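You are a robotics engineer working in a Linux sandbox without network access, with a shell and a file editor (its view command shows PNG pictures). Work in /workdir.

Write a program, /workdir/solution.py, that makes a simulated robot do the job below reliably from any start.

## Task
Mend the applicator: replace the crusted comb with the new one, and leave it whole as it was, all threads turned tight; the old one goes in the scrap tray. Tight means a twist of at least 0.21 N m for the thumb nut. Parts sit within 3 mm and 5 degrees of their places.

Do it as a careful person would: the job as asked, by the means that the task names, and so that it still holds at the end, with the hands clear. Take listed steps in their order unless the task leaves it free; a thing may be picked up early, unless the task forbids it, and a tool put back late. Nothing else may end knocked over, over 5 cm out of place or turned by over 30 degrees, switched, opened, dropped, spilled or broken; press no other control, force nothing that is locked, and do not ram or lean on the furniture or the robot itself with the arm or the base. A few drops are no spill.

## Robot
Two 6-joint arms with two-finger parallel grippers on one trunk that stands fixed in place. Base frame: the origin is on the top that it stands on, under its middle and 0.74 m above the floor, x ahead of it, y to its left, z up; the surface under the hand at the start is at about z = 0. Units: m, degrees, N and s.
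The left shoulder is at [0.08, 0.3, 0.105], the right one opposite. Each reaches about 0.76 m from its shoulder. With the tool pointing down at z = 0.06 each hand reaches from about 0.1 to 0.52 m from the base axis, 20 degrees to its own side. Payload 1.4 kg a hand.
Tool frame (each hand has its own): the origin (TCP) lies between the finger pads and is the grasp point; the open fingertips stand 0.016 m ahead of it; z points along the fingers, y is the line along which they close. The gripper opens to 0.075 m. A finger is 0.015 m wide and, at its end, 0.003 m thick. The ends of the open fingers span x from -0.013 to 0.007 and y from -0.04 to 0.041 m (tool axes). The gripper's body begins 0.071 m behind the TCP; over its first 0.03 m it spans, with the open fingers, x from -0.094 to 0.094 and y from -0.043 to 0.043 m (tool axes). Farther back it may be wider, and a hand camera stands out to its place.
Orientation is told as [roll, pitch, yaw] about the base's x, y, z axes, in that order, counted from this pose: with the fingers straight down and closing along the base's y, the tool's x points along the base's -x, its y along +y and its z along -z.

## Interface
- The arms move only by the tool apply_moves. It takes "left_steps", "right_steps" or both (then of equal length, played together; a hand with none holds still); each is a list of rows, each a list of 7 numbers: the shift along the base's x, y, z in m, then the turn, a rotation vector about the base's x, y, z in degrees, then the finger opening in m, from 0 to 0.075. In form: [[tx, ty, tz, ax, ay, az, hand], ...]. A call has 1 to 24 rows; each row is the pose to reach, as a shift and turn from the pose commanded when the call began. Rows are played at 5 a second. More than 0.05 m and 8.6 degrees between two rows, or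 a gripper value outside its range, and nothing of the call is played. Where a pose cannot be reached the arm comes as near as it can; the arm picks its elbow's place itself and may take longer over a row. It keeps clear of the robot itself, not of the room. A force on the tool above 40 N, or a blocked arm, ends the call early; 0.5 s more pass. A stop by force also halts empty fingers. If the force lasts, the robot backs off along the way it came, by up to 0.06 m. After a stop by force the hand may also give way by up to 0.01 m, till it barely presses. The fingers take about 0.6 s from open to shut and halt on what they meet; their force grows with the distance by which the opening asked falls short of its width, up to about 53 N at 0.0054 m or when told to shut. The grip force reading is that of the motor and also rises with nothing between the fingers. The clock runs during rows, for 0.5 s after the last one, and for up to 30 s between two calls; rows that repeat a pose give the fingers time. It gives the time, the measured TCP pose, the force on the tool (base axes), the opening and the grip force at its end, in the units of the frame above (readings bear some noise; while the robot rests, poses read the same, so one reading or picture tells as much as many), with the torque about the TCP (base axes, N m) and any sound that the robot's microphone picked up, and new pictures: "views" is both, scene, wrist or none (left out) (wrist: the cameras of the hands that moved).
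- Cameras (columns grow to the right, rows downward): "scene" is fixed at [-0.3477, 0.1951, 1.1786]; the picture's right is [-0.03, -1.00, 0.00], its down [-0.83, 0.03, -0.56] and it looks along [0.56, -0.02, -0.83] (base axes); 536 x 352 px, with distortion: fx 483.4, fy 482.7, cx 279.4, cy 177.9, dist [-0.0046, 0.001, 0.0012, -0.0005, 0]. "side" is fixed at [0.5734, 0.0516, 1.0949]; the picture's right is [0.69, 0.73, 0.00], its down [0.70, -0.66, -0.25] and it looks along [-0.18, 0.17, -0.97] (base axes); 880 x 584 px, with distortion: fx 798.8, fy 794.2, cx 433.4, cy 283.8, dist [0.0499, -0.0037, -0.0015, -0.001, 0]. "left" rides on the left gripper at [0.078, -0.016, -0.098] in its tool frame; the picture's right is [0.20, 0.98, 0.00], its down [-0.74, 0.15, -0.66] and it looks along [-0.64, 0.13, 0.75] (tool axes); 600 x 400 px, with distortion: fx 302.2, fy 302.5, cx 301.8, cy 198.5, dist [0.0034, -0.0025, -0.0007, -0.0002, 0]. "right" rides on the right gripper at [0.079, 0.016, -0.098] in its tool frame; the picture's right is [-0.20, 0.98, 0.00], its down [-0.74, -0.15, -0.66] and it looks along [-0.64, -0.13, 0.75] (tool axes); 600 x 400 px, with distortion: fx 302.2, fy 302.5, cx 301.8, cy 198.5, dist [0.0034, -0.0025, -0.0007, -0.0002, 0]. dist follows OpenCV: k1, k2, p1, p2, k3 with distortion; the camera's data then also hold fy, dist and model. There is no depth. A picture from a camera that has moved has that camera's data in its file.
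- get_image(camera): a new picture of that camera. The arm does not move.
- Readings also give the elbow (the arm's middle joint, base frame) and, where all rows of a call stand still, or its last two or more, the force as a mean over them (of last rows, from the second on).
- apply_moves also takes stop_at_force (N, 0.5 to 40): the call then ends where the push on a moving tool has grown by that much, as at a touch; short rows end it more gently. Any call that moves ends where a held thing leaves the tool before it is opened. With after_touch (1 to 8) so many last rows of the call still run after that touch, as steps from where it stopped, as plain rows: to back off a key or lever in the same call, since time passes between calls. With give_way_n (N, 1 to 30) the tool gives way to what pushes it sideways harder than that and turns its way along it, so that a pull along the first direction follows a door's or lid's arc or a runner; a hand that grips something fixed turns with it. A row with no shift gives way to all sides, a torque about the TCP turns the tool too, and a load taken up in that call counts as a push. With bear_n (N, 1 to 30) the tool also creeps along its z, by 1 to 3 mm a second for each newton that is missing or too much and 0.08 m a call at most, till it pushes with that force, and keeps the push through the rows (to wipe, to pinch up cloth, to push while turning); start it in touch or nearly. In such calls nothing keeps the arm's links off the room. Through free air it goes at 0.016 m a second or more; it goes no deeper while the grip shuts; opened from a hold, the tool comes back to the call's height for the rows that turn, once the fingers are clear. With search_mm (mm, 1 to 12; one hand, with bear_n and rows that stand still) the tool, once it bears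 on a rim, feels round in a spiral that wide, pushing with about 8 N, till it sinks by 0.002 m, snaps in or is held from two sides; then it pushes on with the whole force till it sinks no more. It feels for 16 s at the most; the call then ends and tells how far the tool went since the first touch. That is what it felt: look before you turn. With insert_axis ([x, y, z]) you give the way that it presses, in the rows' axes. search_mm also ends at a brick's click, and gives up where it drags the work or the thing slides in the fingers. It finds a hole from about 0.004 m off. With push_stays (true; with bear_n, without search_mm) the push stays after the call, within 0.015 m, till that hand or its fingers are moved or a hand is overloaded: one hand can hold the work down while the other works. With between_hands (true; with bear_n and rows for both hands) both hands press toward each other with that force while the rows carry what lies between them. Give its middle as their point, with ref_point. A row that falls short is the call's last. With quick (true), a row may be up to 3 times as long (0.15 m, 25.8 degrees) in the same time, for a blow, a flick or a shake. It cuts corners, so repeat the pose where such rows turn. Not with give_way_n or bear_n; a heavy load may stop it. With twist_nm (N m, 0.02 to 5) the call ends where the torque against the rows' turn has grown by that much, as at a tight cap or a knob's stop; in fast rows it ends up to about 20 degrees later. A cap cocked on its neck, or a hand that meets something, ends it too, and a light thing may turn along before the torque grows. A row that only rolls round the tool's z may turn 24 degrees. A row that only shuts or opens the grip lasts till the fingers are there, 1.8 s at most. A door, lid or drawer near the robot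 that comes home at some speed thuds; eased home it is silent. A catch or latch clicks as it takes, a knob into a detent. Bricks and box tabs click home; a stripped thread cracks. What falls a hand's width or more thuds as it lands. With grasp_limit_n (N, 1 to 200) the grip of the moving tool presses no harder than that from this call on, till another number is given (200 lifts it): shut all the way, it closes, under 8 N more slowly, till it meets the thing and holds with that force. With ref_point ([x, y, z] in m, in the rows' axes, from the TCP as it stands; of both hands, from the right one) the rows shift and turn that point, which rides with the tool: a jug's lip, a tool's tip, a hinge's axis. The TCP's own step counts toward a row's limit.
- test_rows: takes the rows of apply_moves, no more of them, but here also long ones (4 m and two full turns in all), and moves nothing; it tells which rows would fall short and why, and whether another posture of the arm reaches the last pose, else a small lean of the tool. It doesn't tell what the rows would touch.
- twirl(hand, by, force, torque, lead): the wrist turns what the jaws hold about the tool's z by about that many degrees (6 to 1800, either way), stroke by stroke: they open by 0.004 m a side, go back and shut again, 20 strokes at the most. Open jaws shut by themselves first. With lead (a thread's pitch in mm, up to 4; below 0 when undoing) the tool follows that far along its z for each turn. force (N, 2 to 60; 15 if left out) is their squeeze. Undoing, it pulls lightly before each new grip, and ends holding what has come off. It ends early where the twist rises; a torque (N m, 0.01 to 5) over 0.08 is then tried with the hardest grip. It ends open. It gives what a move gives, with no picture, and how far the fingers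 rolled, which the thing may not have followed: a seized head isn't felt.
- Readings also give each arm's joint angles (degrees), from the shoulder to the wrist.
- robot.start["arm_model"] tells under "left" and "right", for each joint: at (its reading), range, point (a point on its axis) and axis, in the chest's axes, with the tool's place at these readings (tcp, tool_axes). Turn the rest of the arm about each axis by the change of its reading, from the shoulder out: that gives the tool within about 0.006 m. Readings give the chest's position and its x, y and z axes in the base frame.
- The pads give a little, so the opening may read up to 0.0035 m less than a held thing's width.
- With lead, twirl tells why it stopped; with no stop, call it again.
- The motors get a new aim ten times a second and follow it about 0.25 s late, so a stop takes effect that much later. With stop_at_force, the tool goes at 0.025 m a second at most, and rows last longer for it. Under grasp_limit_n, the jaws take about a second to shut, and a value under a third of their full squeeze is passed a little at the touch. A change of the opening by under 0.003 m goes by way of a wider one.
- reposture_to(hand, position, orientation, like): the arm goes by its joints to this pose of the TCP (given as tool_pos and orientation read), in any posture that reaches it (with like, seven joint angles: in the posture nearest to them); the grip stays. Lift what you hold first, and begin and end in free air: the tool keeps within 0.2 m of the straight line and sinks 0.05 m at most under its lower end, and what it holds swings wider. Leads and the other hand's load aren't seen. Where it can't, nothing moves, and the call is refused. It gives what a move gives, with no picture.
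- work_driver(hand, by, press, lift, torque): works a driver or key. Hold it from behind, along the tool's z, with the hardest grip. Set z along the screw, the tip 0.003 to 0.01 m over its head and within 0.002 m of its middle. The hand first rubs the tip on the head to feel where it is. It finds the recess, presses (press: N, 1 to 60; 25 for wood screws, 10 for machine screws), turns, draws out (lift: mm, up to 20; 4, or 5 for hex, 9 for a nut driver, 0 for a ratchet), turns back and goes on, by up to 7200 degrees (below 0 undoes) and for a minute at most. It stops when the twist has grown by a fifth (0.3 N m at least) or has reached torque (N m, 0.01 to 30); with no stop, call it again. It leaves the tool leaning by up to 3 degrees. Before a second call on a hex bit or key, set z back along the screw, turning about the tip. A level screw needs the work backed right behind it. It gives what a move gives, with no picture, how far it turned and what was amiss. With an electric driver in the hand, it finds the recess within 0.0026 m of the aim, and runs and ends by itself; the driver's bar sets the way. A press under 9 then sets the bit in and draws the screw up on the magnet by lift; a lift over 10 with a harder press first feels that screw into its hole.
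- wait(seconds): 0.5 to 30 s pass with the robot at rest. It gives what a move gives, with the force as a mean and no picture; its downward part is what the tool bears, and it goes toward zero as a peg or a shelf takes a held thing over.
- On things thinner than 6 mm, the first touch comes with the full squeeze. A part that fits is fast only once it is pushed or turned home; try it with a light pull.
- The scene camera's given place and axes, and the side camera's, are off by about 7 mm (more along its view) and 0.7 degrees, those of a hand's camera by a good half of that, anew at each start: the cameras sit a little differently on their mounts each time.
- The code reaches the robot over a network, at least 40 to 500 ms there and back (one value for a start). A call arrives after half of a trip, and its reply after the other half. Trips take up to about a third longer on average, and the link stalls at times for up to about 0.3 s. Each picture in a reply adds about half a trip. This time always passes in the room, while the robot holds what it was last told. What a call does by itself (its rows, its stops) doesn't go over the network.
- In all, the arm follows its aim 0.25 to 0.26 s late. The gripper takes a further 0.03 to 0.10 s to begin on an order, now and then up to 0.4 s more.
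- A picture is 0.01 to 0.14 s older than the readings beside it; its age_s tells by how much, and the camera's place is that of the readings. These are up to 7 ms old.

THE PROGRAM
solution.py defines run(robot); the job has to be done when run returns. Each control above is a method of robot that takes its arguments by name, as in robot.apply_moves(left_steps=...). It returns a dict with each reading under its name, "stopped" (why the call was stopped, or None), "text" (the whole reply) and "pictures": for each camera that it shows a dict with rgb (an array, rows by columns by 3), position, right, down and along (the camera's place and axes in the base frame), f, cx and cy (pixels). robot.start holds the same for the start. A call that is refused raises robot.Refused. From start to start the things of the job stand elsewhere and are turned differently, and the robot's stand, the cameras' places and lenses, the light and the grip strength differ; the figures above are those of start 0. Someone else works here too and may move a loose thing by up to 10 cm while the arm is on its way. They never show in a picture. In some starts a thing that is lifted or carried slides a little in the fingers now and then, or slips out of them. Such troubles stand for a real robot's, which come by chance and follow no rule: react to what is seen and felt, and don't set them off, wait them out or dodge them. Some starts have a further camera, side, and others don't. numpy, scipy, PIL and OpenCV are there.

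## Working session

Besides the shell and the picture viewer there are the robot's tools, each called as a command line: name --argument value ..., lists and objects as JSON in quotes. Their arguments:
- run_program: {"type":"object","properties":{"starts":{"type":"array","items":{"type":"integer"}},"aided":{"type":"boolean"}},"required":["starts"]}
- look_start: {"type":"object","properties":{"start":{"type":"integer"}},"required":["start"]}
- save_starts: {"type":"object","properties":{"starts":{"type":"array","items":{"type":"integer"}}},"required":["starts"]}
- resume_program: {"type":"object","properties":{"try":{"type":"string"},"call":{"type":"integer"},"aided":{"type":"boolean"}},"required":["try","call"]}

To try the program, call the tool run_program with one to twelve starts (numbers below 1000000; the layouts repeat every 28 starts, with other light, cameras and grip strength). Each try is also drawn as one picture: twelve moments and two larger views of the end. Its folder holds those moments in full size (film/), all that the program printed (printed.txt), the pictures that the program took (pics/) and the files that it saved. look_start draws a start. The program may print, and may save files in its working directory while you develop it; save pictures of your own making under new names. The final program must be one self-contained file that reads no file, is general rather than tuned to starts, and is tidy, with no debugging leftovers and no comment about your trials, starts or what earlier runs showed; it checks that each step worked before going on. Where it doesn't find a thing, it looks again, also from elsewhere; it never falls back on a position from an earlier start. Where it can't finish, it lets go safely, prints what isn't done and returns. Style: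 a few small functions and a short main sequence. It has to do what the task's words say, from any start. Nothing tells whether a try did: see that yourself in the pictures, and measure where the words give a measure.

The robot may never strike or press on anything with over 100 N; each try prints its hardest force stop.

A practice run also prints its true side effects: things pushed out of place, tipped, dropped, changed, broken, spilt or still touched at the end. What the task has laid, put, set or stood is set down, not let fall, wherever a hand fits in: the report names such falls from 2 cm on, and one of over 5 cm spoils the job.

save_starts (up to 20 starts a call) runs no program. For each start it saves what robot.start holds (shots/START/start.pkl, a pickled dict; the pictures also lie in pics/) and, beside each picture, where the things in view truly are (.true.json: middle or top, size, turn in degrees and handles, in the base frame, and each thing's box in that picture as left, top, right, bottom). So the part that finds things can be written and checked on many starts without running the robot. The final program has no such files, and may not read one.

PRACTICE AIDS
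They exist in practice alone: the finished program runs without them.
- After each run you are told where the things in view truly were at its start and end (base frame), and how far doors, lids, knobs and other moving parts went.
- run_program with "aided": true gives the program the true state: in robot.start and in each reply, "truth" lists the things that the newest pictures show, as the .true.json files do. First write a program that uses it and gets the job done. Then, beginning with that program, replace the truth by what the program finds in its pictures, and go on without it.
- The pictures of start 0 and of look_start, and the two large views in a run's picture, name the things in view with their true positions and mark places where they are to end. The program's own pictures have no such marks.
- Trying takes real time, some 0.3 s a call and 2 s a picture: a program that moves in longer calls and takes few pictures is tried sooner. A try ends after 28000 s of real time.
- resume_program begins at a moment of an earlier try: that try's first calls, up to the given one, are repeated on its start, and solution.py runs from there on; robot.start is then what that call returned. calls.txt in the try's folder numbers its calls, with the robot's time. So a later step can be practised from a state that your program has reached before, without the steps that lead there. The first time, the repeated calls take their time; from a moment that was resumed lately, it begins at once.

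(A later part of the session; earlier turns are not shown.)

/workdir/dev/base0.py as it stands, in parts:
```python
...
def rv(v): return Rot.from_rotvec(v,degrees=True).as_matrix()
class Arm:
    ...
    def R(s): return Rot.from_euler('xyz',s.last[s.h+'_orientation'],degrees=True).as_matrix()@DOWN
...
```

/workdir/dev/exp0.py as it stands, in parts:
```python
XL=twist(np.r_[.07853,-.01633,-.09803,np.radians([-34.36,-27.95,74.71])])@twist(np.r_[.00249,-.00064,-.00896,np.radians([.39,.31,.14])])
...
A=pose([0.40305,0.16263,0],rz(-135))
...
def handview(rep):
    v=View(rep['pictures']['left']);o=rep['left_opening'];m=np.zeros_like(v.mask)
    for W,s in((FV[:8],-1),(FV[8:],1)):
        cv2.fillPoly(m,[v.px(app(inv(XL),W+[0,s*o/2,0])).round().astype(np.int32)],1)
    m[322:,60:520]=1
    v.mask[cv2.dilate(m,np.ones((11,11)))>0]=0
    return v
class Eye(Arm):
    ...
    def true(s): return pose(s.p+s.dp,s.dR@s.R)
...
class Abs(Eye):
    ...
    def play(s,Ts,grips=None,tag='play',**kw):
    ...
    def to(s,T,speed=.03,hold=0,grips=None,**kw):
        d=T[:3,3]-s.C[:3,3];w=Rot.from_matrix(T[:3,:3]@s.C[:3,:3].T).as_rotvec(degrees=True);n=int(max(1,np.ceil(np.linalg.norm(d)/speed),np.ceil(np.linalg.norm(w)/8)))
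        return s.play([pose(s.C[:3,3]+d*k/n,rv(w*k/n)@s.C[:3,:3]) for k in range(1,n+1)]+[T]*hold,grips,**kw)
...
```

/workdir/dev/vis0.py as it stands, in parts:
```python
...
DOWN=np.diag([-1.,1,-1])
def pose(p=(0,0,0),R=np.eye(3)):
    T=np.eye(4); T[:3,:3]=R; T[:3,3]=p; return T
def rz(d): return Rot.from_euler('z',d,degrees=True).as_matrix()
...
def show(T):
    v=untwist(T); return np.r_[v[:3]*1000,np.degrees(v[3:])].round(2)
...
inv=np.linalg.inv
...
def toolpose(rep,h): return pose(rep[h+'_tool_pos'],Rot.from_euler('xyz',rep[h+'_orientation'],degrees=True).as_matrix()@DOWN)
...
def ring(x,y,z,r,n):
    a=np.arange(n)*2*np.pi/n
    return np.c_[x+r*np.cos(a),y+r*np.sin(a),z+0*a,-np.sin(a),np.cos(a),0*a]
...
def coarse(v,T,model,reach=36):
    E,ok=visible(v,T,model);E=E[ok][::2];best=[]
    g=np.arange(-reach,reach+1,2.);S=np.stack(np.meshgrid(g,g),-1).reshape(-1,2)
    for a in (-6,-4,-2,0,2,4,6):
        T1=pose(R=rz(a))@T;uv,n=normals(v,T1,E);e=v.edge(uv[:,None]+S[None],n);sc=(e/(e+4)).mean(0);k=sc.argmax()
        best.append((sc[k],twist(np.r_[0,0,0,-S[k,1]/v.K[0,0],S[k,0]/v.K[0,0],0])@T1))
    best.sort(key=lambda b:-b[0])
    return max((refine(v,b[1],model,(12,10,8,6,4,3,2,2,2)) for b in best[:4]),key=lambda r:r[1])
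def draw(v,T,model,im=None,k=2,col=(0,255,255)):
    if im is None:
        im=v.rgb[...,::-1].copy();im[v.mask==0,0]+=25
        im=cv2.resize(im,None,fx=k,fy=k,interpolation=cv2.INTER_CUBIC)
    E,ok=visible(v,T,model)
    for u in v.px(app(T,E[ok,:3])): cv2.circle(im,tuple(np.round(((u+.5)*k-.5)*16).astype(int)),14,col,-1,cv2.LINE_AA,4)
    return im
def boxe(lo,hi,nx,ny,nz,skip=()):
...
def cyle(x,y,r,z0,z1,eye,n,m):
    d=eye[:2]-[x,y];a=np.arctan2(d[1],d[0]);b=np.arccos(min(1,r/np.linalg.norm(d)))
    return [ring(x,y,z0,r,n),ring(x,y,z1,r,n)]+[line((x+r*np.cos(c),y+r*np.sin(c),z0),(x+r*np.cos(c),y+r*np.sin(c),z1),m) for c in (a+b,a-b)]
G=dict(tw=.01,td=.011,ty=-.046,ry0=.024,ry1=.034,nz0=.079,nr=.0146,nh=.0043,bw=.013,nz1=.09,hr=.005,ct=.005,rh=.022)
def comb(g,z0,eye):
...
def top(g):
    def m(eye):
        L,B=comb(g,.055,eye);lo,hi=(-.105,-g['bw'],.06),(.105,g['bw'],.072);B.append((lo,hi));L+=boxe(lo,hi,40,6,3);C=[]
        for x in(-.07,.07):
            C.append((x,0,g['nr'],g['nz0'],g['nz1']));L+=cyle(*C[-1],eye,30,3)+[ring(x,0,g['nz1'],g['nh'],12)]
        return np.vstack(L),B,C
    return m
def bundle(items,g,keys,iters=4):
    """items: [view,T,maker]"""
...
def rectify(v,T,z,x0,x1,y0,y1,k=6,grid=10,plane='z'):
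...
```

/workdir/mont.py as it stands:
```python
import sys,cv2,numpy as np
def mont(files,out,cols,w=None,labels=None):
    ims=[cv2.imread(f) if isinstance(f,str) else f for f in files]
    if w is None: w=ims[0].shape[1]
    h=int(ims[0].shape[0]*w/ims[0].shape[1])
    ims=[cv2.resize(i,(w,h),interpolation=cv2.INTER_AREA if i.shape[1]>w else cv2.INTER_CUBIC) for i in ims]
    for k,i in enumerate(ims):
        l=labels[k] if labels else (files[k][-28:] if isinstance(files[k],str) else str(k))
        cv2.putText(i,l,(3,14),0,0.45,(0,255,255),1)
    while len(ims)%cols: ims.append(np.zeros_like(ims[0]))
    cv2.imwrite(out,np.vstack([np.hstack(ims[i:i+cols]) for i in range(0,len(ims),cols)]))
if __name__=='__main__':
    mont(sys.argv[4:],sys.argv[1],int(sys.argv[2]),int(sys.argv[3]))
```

```bash
cd /workdir; sed -n '1,42p' runs/009_start0/printed.txt | grep -v "pic left" | grep -v settle| cut -c1-150; python3 - <<'E'
import pickle,sys
sys.path.insert(0,'/workdir')
from mont import mont
L=pickle.load(open('/workdir/runs/009_start0/log.pkl','rb'))
I=[i for i,l in enumerate(L) if l[0]=='pic']
print([(i,[t['centre'][:2] for t in L[i][2]['truth'] if t['name']=='new comb']) for i in I])
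I=[I[k] for k in (2,3,4,5,7,8,9,10,11,12,13,15)]
mont([L[i][2]['pictures']['left']['rgb'][...,::-1].copy() for i in I],'/workdir/tmp/m1.png',3,600,[str(i) for i in I])
E
```

```text
0 play 208.4 err [1.2 0.4 4.6] [0.1 0.7 0.2] F [4.8, -2.5, 1.3] M [0.03, 0.07, 0.04] 0.0452 0.0 j7 -104.3  
  q 0.70 [ 2.27  1.58 -1.02  1.49  1.6  -1.97] in A [ -1.04   2.52 123.58  -1.18  -0.63   0.25]
2 play 209.8 err [-0.6 -1.9 -2.1] [ 0.2  0.1 -0.2] F [1.7, -0.4, -0.1] M [-0.04, -0.01, 0.03] 0.0333 0.0 j7 -104.3  
  q 0.65 [ 1.75 -0.21 -1.67  2.22  1.87 -2.35] in A [ 0.94  1.23 97.13 -0.39  0.39 -0.46]
6 play 213.2 err [-0.4  0.3 -1.1] [ 0.2 -0.1 -0.1] F [-2.8, 1.3, -0.8] M [0.05, -0.07, 0.08] 0.0333 0.1 j7 -104.6  
9 jaws 215.1 err [-0.4  0.3 -1.7] [ 0.2 -0.2 -0.4] F [-1.0, 0.2, 0.2] M [0.08, -0.11, 0.03] 0.0252 53.1 j7 -104.7  
10 play 217.3 err [-1.1  0.5 -4.9] [ 0.6  0.5 -0.4] F [-0.3, -0.3, -2.9] M [-0.03, -0.07, 0.01] 0.0252 53.2 j7 -104.7  
   truth [([0.5, -1.0, 103.0], -135.0, 1)]
12 play 218.8 err [-0.1 -2.  -2.4] [ 0.1  0.1 -0.4] F [5.0, -2.2, -0.7] M [-0.01, 0.02, -0.02] 0.0252 52.9 j7 -74.7  
14 play 220.9 err [-1.  -2.5 -1. ] [ 0.4  0.4 -0.4] F [3.8, -2.0, 0.2] M [0.04, -0.08, 0.03] 0.0252 53.0 j7 -98.9  
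15 play 222.2 err [-3.2 -0.4  0. ] [ 0.5  0.2 -0.3] F [-2.0, -1.0, -2.2] M [0.05, 0.01, 0.07] 0.0252 53.1 j7 -99.3  
16 play 223.4 err [-1.3 -0.7  2.6] [ 0.5 -0.1 -0.1] F [-0.9, -1.7, 4.5] M [0.31, 0.05, 0.12] 0.0252 52.8 j7 -99.0  
17 jaws 224.8 err [-1.3 -0.9  2.9] [ 0.6 -0.1 -0.2] F [-0.5, -0.8, 0.3] M [-0.01, 0.01, -0.04] 0.0447 0.0 j7 -99.0  
18 play 225.8 err [-0.6 -0.6 -1.1] [ 0.3  0.3 -0.1] F [-0.4, -0.1, -3.3] M [0.01, -0.08, 0.03] 0.0447 0.1 j7 -99.3  
20 play 227.1 err [-0.5  0.  -1.8] [ 0.3  0.4 -0.2] F [-1.3, -0.9, -2.1] M [0.03, -0.07, 0.04] 0.0447 0.1 j7 -99.5  
   truth [([-27.1, -199.7, 6.0], -105.0, 0)]
22 play 229.6 err [-0.   1.2  1.7] [-0.3 -0.6  0.4] F [-1.7, 0.9, -1.1] M [-0.01, 0.01, -0.01] 0.0447 0.1 j7 -103.0  
24 play 231.1 err [-0.1 -0.1  3.2] [-0.3 -0.4 -0. ] F [-0.7, 0.7, 0.3] M [0.01, -0.02, -0.01] 0.0297 0.2 j7 -103.4  
27 jaws 233.6 err [ 0.2 -0.8  1.4] [-0.2 -0.3 -0.1] F [-1.0, 0.5, 1.2] M [-0.01, 0.04, -0.04] 0.0094 53.0 j7 -103.3  
28 play 235.6 err [-0.8 -1.3 -4.8] [ 0.   0.2 -0.2] F [-1.1, 0.6, -2.6] M [-0.03, -0.05, -0.02] 0.0093 52.9 j7 -103.2  
   truth [([1.2, -7.4, 100.0], -135.0, 0)]
30 play 238.1 err [-0.3 -1.8 -4. ] [ 0.1 -0.2 -0.4] F [-4.0, -0.3, -3.0] M [0.07, -0.08, -0.04] 0.0093 52.8 j7 -95.7  
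31 play 239.3 err [-0.2 -1.5  1. ] [ 0.2 -0.3 -0.4] F [1.5, 1.2, 1.4] M [-0.2, 0.22, -0.05] 0.0093 52.9 j7 -95.7  
32 play 240.5 err [ 0.5 -0.7 11.1] [ 0.2 -0.7 -0.3] F [2.3, 0.8, 8.3] M [-0.65, 0.67, 0.01] 0.0095 53.1 j7 -95.8  
33 jaws 241.9 err [ 0.4 -0.9 12.5] [-0.  -0.7 -0.3] F [1.2, 0.0, 0.2] M [-0.02, 0.06, 0.01] 0.0296 0.1 j7 -95.8  
34 play 242.9 err [-1.2 -2.2 -3.3] [-0.   0.2 -0.3] F [0.0, 0.4, -0.4] M [-0.01, -0.06, 0.0] 0.0296 0.0 j7 -95.7  
36 play 244.2 err [-1.  -2.1 -3.3] [-0.   0.2 -0.3] F [3.6, 0.0, -0.3] M [0.03, -0.04, -0.02] 0.0296 0.0 j7 -95.6  
[(1, [[0.201, -0.023]]), (5, [[0.201, -0.023]]), (8, [[0.201, -0.023]]), (11, [[0.201, -0.023]]), (13, [[0.201, -0.023]]), (19, [[0.201, -0.023]]), (21, [[0.201, -0.023]]), (23, [[0.201, -0.023]]), (29, [[0.201, -0.023]]), (35, [[0.201, -0.023]]), (37, [[0.201, -0.023]]), (39, [[0.201, -0.023]]), (41, [[0.201, -0.023]]), (43, [[0.201, -0.023]]), (45, [[0.201, -0.023]]), (47, [[0.201, -0.023]]), (49, [[0.201, -0.023]]), (51, [[0.201, -0.023]]), (53, [[0.201, -0.023]]), (55, [[0.17, 0.064]]), (61, [[0.17, 0.064]]), (64, [[0.17, 0.064]]), (67, [[0.17, 0.064]])]
```

View /workdir/tmp/m1.png

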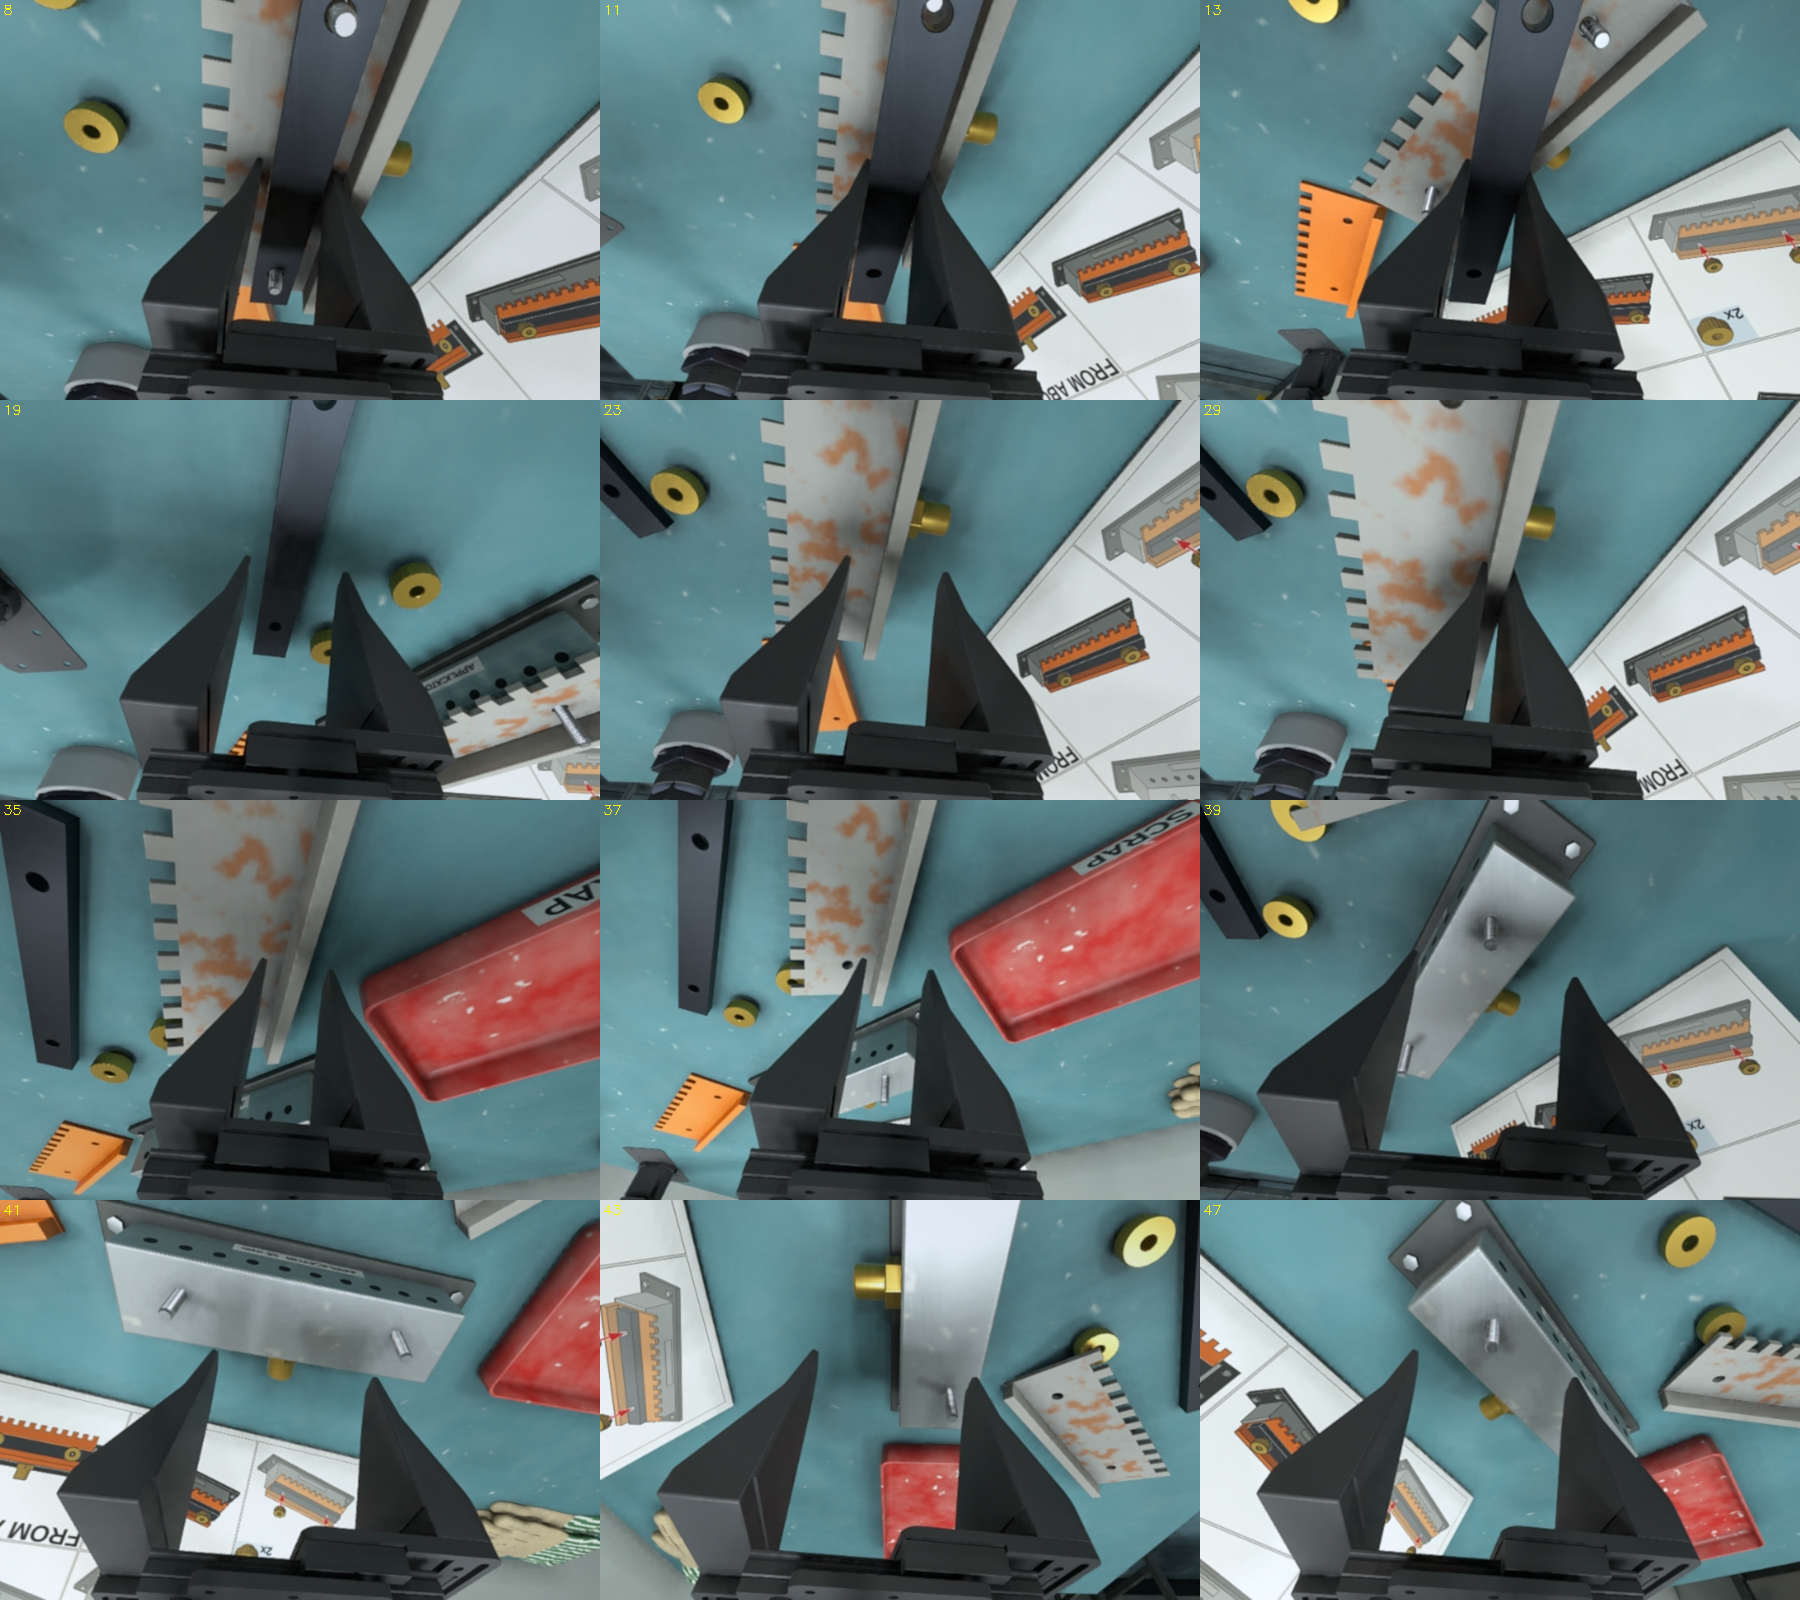

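```bash
cd /workdir; cat > dev/a6.py <<'E'
import sys;sys.path.insert(0,'dev');sys.path.insert(0,'.')
exec(open('dev/vis0.py').read()+open('dev/base0.py').read()+open('dev/exp0.py').read())
from mont import mont
G.update(bx=.11,by0=-.026,by1=.038,bz=.055,px=.138,py0=-.036,py1=.046,pz=.008,sr=.004,sz=.0795,ox=.124,oy0=-.022,oy1=.031,oz=.013,orr=.005,bh=.005,barz=.072,fy=.072,fz=.03,fr=.011)
def body(g,eye):
    B=[((-g['bx'],g['by0'],g['pz']),(g['bx'],g['by1'],g['bz'])),((-g['px'],g['py0'],0),(g['px'],g['py1'],g['pz']))]
    L=boxe(*B[0],40,14,8)+boxe(*B[1],40,16,0);C=[]
    for x in(-.07,.07):
        C.append((x,0,g['sr'],g['bz'],g['sz']));L+=cyle(*C[-1],eye,12,8)
    for x in(-1,1):
        for y in(g['oy0'],g['oy1']):L.append(ring(x*g['ox'],y,g['oz'],g['orr'],8))
    F=np.vstack(cyle(0,g['fz'],g['fr'],.052,g['fy'],eye[[0,2,1]],24,6)[1:])[:,[0,2,1,3,5,4]];L.append(F);B.append(((-.009,.038,g['fz']-.009),(.009,g['fy'],g['fz']+.009)))
    return L,B,C
def mk(parts):
  def maker(g):
    def m(eye):
        L,B,C=body(g,eye)
        if 'c' in parts:
            l,b=comb(g,.055,eye);L+=l;B+=b
        if 'b' in parts:
            lo,hi=(-.105,-g['bw'],.06),(.105,g['bw'],g['barz']);B.append((lo,hi));L+=boxe(lo,hi,40,6,3)+[ring(x,0,g['barz'],g['bh'],14) for x in(-.07,.07)]
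        for x,k in((-.07,'0'),(.07,'1')):
            if k in parts:C.append((x,0,g['nr'],g['nz0'],g['nz1']));L+=cyle(*C[-1],eye,30,3)+[ring(x,0,g['nz1'],g['nh'],12)]
        return np.vstack(L),B,C
    return m
  return maker
def load(run,idx,parts):
    LOG=pickle.load(open(f'runs/{run}/log.pkl','rb'));out=[]
    for i in idx:
        rep=LOG[i][2];v=handview(rep);t=toolpose(rep,'left');t=pose(t[:3,3]+[.001,.002,0],rv([1.3,1.3,-2.1])@t[:3,:3])
        T,q=coarse(v,inv(t@XL)@A,top(G) if '0' in parts else mk(parts)(G),8);out.append([v,T,mk(parts)]);v.rep=rep
    return out
if __name__=='__main__':
    items=load('009_start0',[39,41,43,45,47,49,51],'')+load('003_start0',[6,10,14,18,22,26,30,34,38,42,46,50,54],'cb01')+load('005_start0',[9,13,15],'cb01')
    keys='bx by0 by1 px py0 py1 pz sr sz ox oy0 oy1 oz orr fy fz fr rh ry0 ry1 nz0 nz1 nr nh barz bw ct'.split()
    g=bundle(items,G,keys,5);g=bundle(items,g,keys,5)
    for v,T,_ in items:
        tool=toolpose(v.rep,'left');true=A@inv(T)@inv(XL);print(v.rep['left_joint angles'][-1],((true-tool)[:3,3]*1000).round(1),show(true@inv(tool))[3:],end=' | ')
    mont([draw(items[i][0],items[i][1],items[i][2](g)) for i in (0,1,3,20)],'tmp/m1.png',2,900)
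E
sed -i 's/im\[v.mask==0,0\]+=25/im[v.mask==0,1]\/\/=2/' dev/vis0.py; time python3 dev/a6.py
```

```text
{'bx': 109.3, 'by0': -26.57, 'by1': 36.5, 'px': 138.04, 'py0': -35.99, 'py1': 44.7, 'pz': 6.26, 'sr': 3.8, 'sz': 77.07, 'ox': 123.25, 'oy0': -22.77, 'oy1': 31.06, 'oz': 12.05, 'orr': 4.83, 'fy': 70.73, 'fz': 29.33, 'fr': 10.38, 'rh': 20.57, 'ry0': 24.19, 'ry1': 33.87, 'nz0': 78.37, 'nz1': 89.07, 'nr': 14.58, 'nh': 4.36, 'barz': 70.93, 'bw': 12.9, 'ct': 4.3}
{'bx': 109.3, 'by0': -26.62, 'by1': 36.44, 'px': 138.0, 'py0': -35.77, 'py1': 44.71, 'pz': 6.64, 'sr': 3.53, 'sz': 77.36, 'ox': 123.08, 'oy0': -23.09, 'oy1': 31.53, 'oz': 10.78, 'orr': 4.74, 'fy': 69.57, 'fz': 30.53, 'fr': 10.49, 'rh': 20.59, 'ry0': 24.17, 'ry1': 33.84, 'nz0': 78.39, 'nz1': 89.08, 'nr': 14.58, 'nh': 4.36, 'barz': 70.93, 'bw': 12.89, 'ct': 4.31}
-94.2 [ 4.4  1.7 10.9] [ 3.49  3.61 -1.67] | -19.4 [-4.8  2.4  1.3] [ 3.5   0.89 -1.53] | 53.1 [-2.6 -0.9 -0.2] [ 1.97  0.89 -1.48] | 91.5 [-0.8 -2.3 19.1] [ 1.4   2.85 -1.84] | 26.4 [-1.5  4.5 13.3] [ 2.5   3.12 -2.13] | -43.3 [-4.5  0.4  1. ] [ 4.18  1.28 -1.42] | -103.2 [0.2 2.3 5.8] [ 1.13 -1.6  -2.12] | -18.0 [1.2 1.5 0.3] [ 1.07  2.06 -1.9 ] | -20.9 [ 1.6  1.5 -0.4] [ 1.27  1.47 -2.23] | -11.2 [ 2.3  3.4 -1.1] [ 1.66  1.39 -2.11] | 29.0 [ 0.3  2.3 -0.9] [ 1.57  1.49 -2.35] | -52.0 [ 2.6  2.6 -0.9] [ 1.79  1.34 -2.23] | -95.5 [ 3.1  2.7 -1.9] [ 1.69  1.17 -2.08] | -106.6 [ 1.9  1.4 -1.2] [ 1.35  1.27 -1.98] | -101.2 [ 1.7 -0.6 -1.1] [ 1.01  1.58 -2.23] | -58.0 [ 1.4 -0.5 -0.3] [ 1.16  1.75 -2.45] | -33.1 [0.9 0.1 0.1] [ 1.09  1.64 -2.31] | 60.8 [-1.   1.5 -1. ] [ 0.99  1.49 -2.03] | 70.6 [-1.5  1.7 -1.3] [ 1.43  1.38 -2.3 ] | -11.2 [ 2.9  3.8 -0.9] [ 1.63  1.25 -1.95] | 117.5 [-1.7  1.  -2. ] [ 1.44  1.4  -2.3 ] | 104.7 [-0.5  2.4 -1.9] [ 1.38  1.34 -2.05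] | 117.7 [-1.1  0.7 -2.2] [ 1.22  1.26 -2.18] | 
real	0m18.983s
user	0m20.388s
sys	0m0.248s
```

View /workdir/tmp/m1.png

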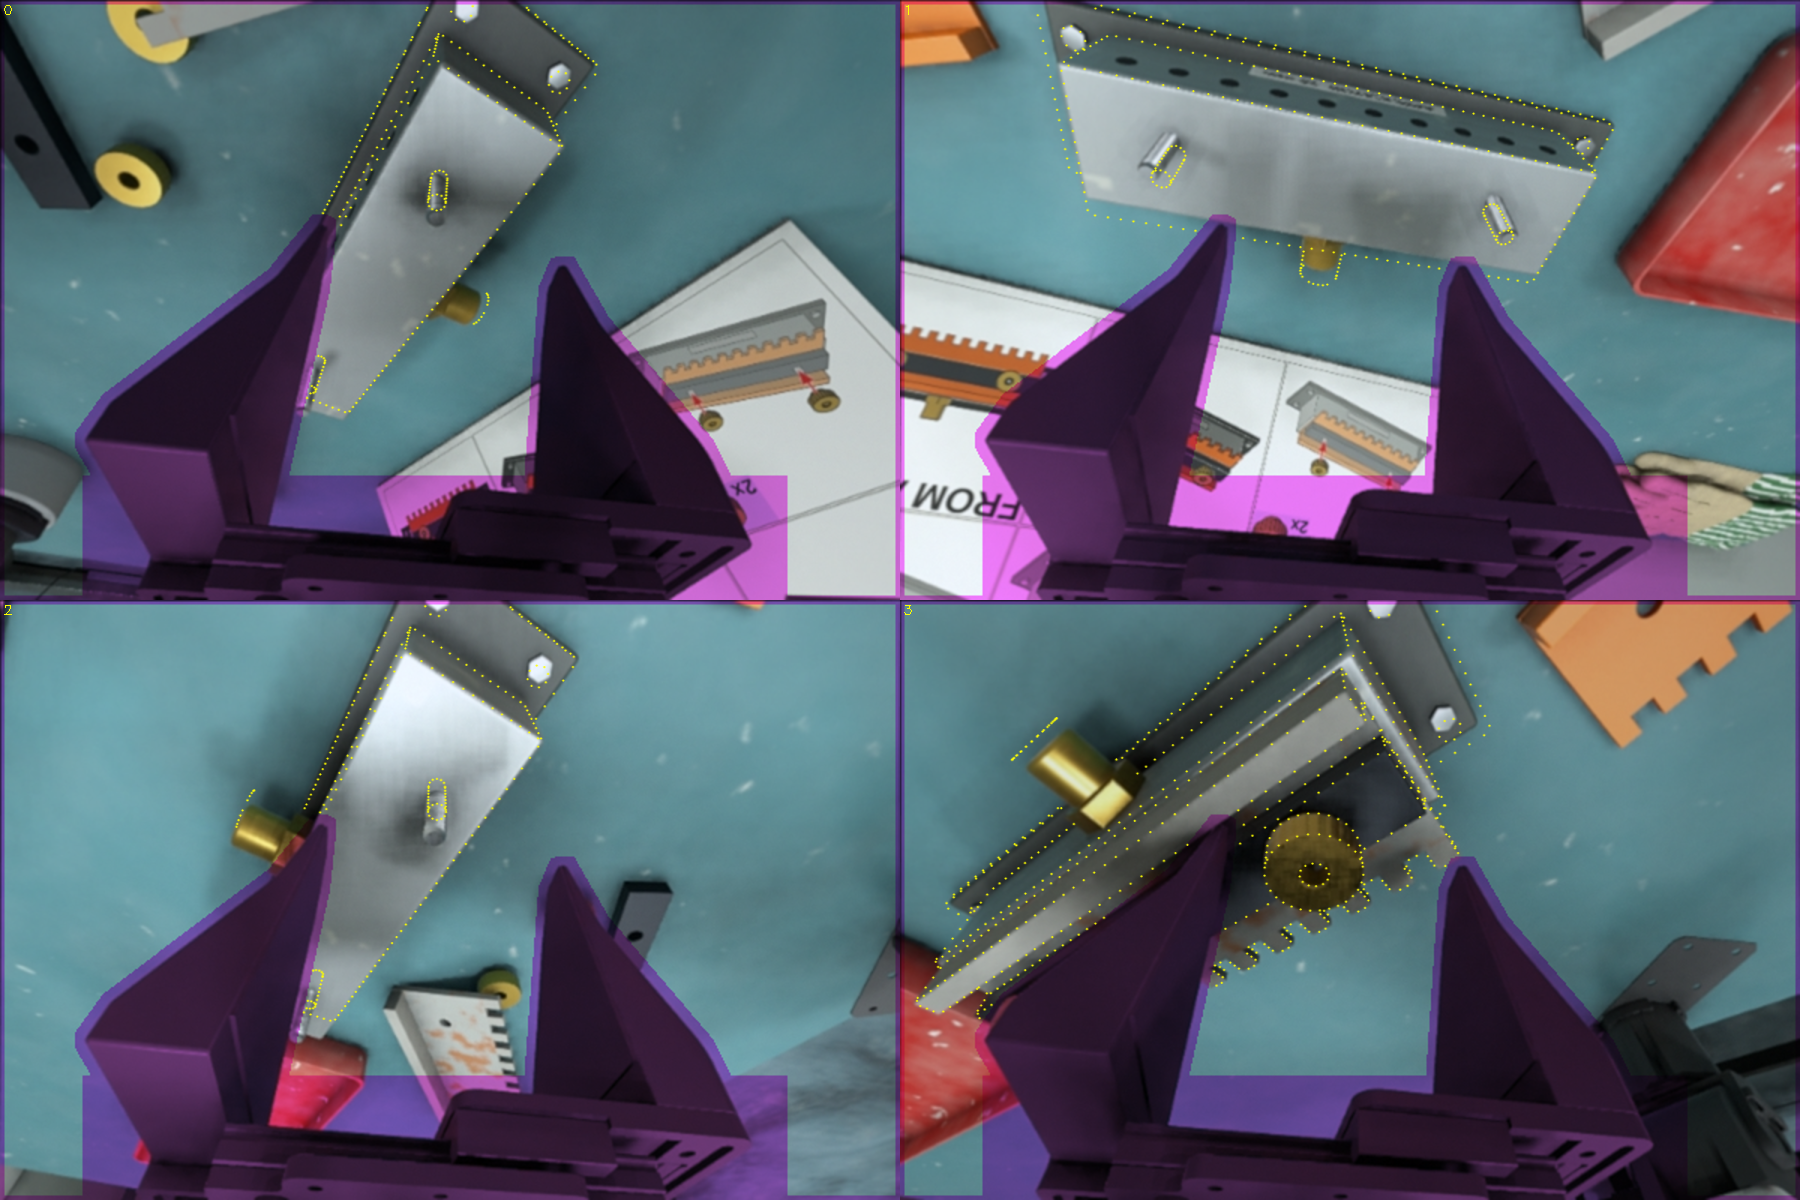

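```bash
cd /workdir; cat > dev/a7.py <<'E'
__name__='x';exec(open('dev/a6.py').read())
LOG=pickle.load(open(f'runs/009_start0/log.pkl','rb'))
rep=LOG[41][2];v=handview(rep);t=toolpose(rep,'left');t=pose(t[:3,3]+[.0016,.0015,0],rv([1.3,1.5,-2.2])@t[:3,:3]);T=inv(t@XL)@A
a=rectify(v,T,.055,-140,140,-40,50,5)
v2,T2,_=load('005_start0',[9],'cb01')[0]
v3,T3,_=load('003_start0',[50],'cb01')[0]
b=np.hstack([rectify(v2,T2,.006,90,150,-45,55,5),rectify(v3,T3,.006,90,150,-45,55,5),rectify(v2,T2,.03,-30,30,-15,85,5),rectify(v,T,0,20,120,10,110,5,plane='y')])
cv2.imwrite('tmp/m1.png',np.vstack([a,b]))
E
python3 dev/a7.py
```

```text
(no output)
```

View /workdir/tmp/m1.png

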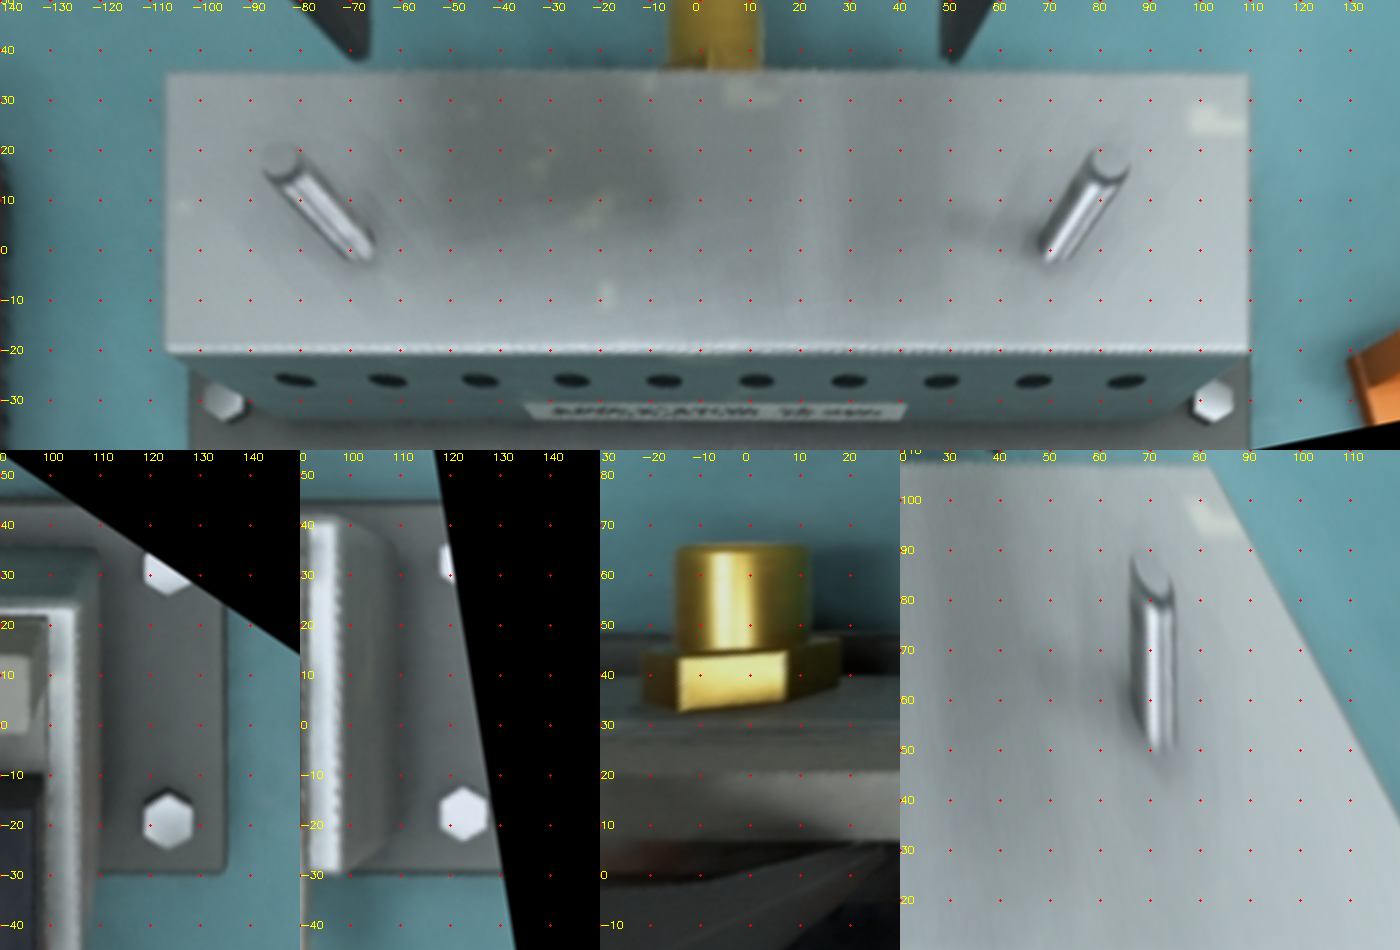

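```bash
cd /workdir; sed -i "s/^G.update(.*/G.update(bx=.109,by0=-.021,by1=.037,bz=.055,px=.135,py0=-.03,py1=.046,pz=.006,sr=.0036,sz=.0835,ox=.123,oy0=-.018,oy1=.034,oz=.01,orr=.0048,bh=.005,barz=.072,fy=.064,fz=.03,fr=.01)/" dev/a6.py; python3 dev/a6.py
```

```text
{'bx': 109.32, 'by0': -21.56, 'by1': 35.25, 'px': 135.0, 'py0': -30.2, 'py1': 44.56, 'pz': 7.21, 'sr': 3.42, 'sz': 83.66, 'ox': 123.01, 'oy0': -17.38, 'oy1': 31.58, 'oz': 11.39, 'orr': 4.73, 'fy': 65.38, 'fz': 30.06, 'fr': 10.09, 'rh': 20.61, 'ry0': 24.18, 'ry1': 33.86, 'nz0': 78.43, 'nz1': 89.13, 'nr': 14.59, 'nh': 4.35, 'barz': 70.95, 'bw': 12.89, 'ct': 4.35}
{'bx': 109.35, 'by0': -21.74, 'by1': 35.08, 'px': 135.04, 'py0': -30.22, 'py1': 44.35, 'pz': 7.56, 'sr': 3.57, 'sz': 83.89, 'ox': 123.06, 'oy0': -17.44, 'oy1': 31.56, 'oz': 11.49, 'orr': 4.75, 'fy': 65.25, 'fz': 30.24, 'fr': 10.14, 'rh': 20.59, 'ry0': 24.19, 'ry1': 33.86, 'nz0': 78.38, 'nz1': 89.1, 'nr': 14.59, 'nh': 4.38, 'barz': 70.94, 'bw': 12.89, 'ct': 4.35}
-94.2 [ 0.8  2.  -1. ] [ 0.26  1.1  -1.79] | -19.4 [1.6 3.8 1.9] [ 1.37  1.84 -2.23] | 53.1 [-3.8  2.6  0.5] [ 0.66  0.78 -2.36] | 91.5 [-0.8  3.9 -1.3] [ 0.23  2.24 -1.79] | 26.4 [ 0.6  3.7 -0.6] [ 1.54  0.92 -2.09] | -43.3 [2.1 2.3 1.7] [ 1.92  2.02 -2.45] | -103.2 [-2.4  2.6  4.3] [ 1.03 -1.83 -1.17] | -18.0 [0.4 1.4 0.9] [ 1.31  1.76 -1.65] | -20.9 [ 1.6  1.7 -0.3] [ 1.2   1.52 -2.26] | -11.2 [ 2.2  3.6 -0.9] [ 1.56  1.4  -2.14] | 29.0 [ 0.2  2.4 -1.1] [ 1.54  1.27 -2.3 ] | -52.0 [ 2.5  2.9 -1. ] [ 1.54  1.21 -2.27] | -95.5 [ 3.1  2.6 -1.7] [ 1.83  1.05 -2.  ] | -106.6 [ 1.9  1.4 -1.2] [ 1.34  1.27 -1.99] | -101.2 [ 1.6 -0.5 -1.3] [ 0.87  1.55 -2.23] | -58.0 [ 1.2 -0.3 -0.2] [ 1.07  1.61 -2.42] | -33.1 [0.7 0.1 0.3] [ 1.16  1.54 -2.26] | 60.8 [-0.8  1.4 -1.1] [ 1.11  1.59 -2.01] | 70.6 [-1.3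  1.6 -1.7] [ 1.58  1.42 -2.27] | -11.2 [ 2.8  3.9 -0.6] [ 1.55  1.35 -2.02] | 117.5 [-1.7  1.  -1.9] [ 1.44  1.46 -2.28] | 104.7 [-0.4  2.4 -2.1] [ 1.54  1.45 -2.05] | 117.7 [-1.   0.6 -2. ] [ 1.27  1.41 -2.15] | 
```

View /workdir/tmp/m1.png

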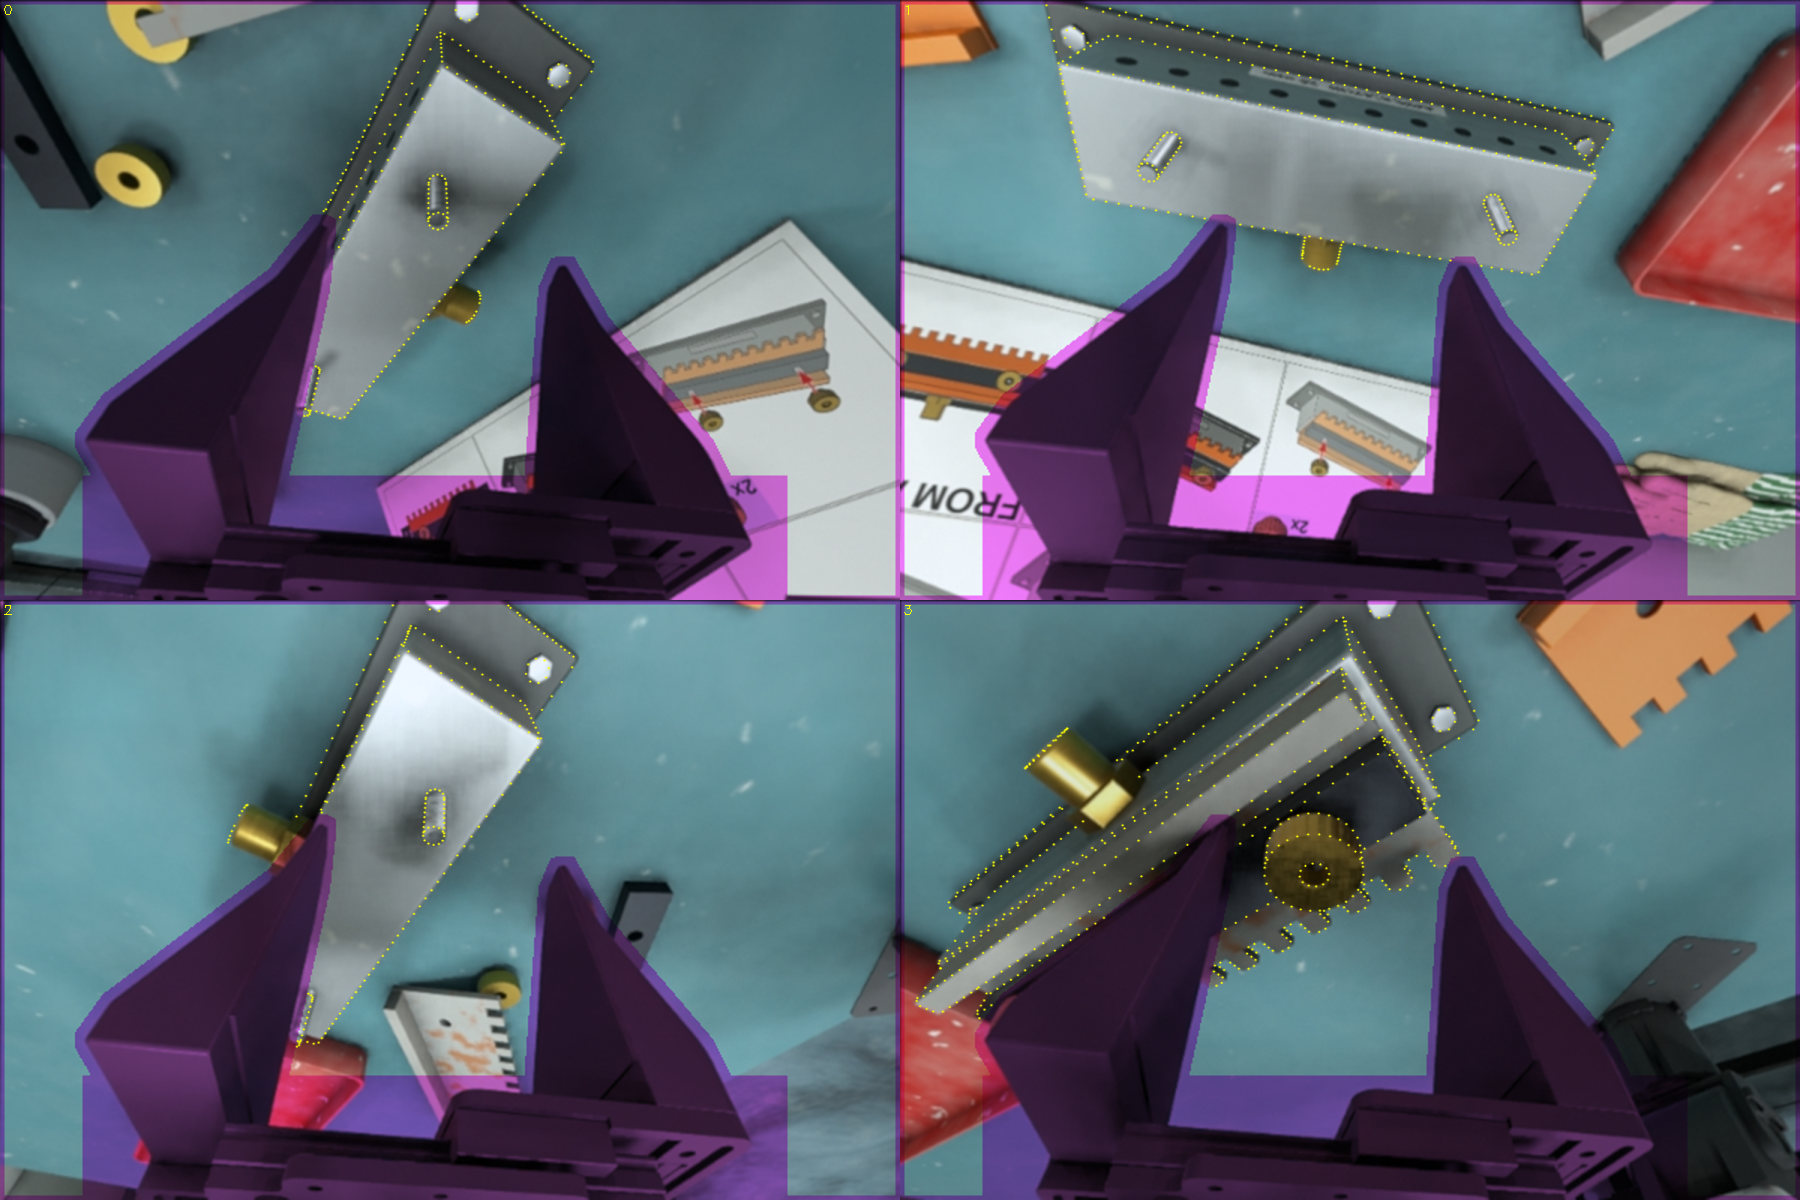

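```bash
cd /workdir; cat > dev/e3.py <<'E'
import io,contextlib
def main(robot):
  out=[]
  with contextlib.redirect_stdout(io.StringIO()):
    L=Abs(robot,'left');rng=np.random.default_rng(0)
    T0=pose([.33,.2,.125],rz(-90)@DOWN);L.to(pose([.3,.3,.14],DOWN));L.to(T0)
    def err(T):return '%4.1f %4.1f %4.1f %4.1f|'%(*((L.p-T[:3,3])*1000),show(pose(R=L.R@T[:3,:3].T))[5])
    for mode in('hold','gain','dither'):
      for i in range(3):
        T=pose(rng.uniform(-.012,.012,3))@T0@pose(R=rz(rng.uniform(-3,3)));L.to(T);s=mode+' '+err(T)
        for k in range({'hold':3,'gain':6,'dither':3}[mode]):
            if mode=='hold':L.play([T]*4)
            else:
                g=.7 if mode=='gain' else (k>0)*.8
                d=T[:3,3]-L.p;w=Rot.from_matrix(T[:3,:3]@L.R.T).as_rotvec(degrees=True);C=pose(L.C[:3,3]+g*d,rv(g*w)@L.C[:3,:3])
                L.play([C] if mode=='gain' else [pose(np.array([.8,.8,1])*a*.001)@C@pose(R=rz(a*.25)) for a in(4,-3.3,2.6,-2,1.3,-.7,0)])
            s+=err(T)
        out.append(s)
  print('\n'.join(out))
  print(robot.test_rows(left_steps=[[0,0,.1,0,0,0,.05]]));print(robot.test_rows(left_steps=[[0,0,.0,0,0,0,.05]]));print(robot.test_rows(left_steps=[[-.3,-.15,.0,0,0,0,.05]]))
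E
cat dev/vis0.py dev/base0.py dev/exp0.py dev/e3.py > solution.py
```

```text
(no output)
```

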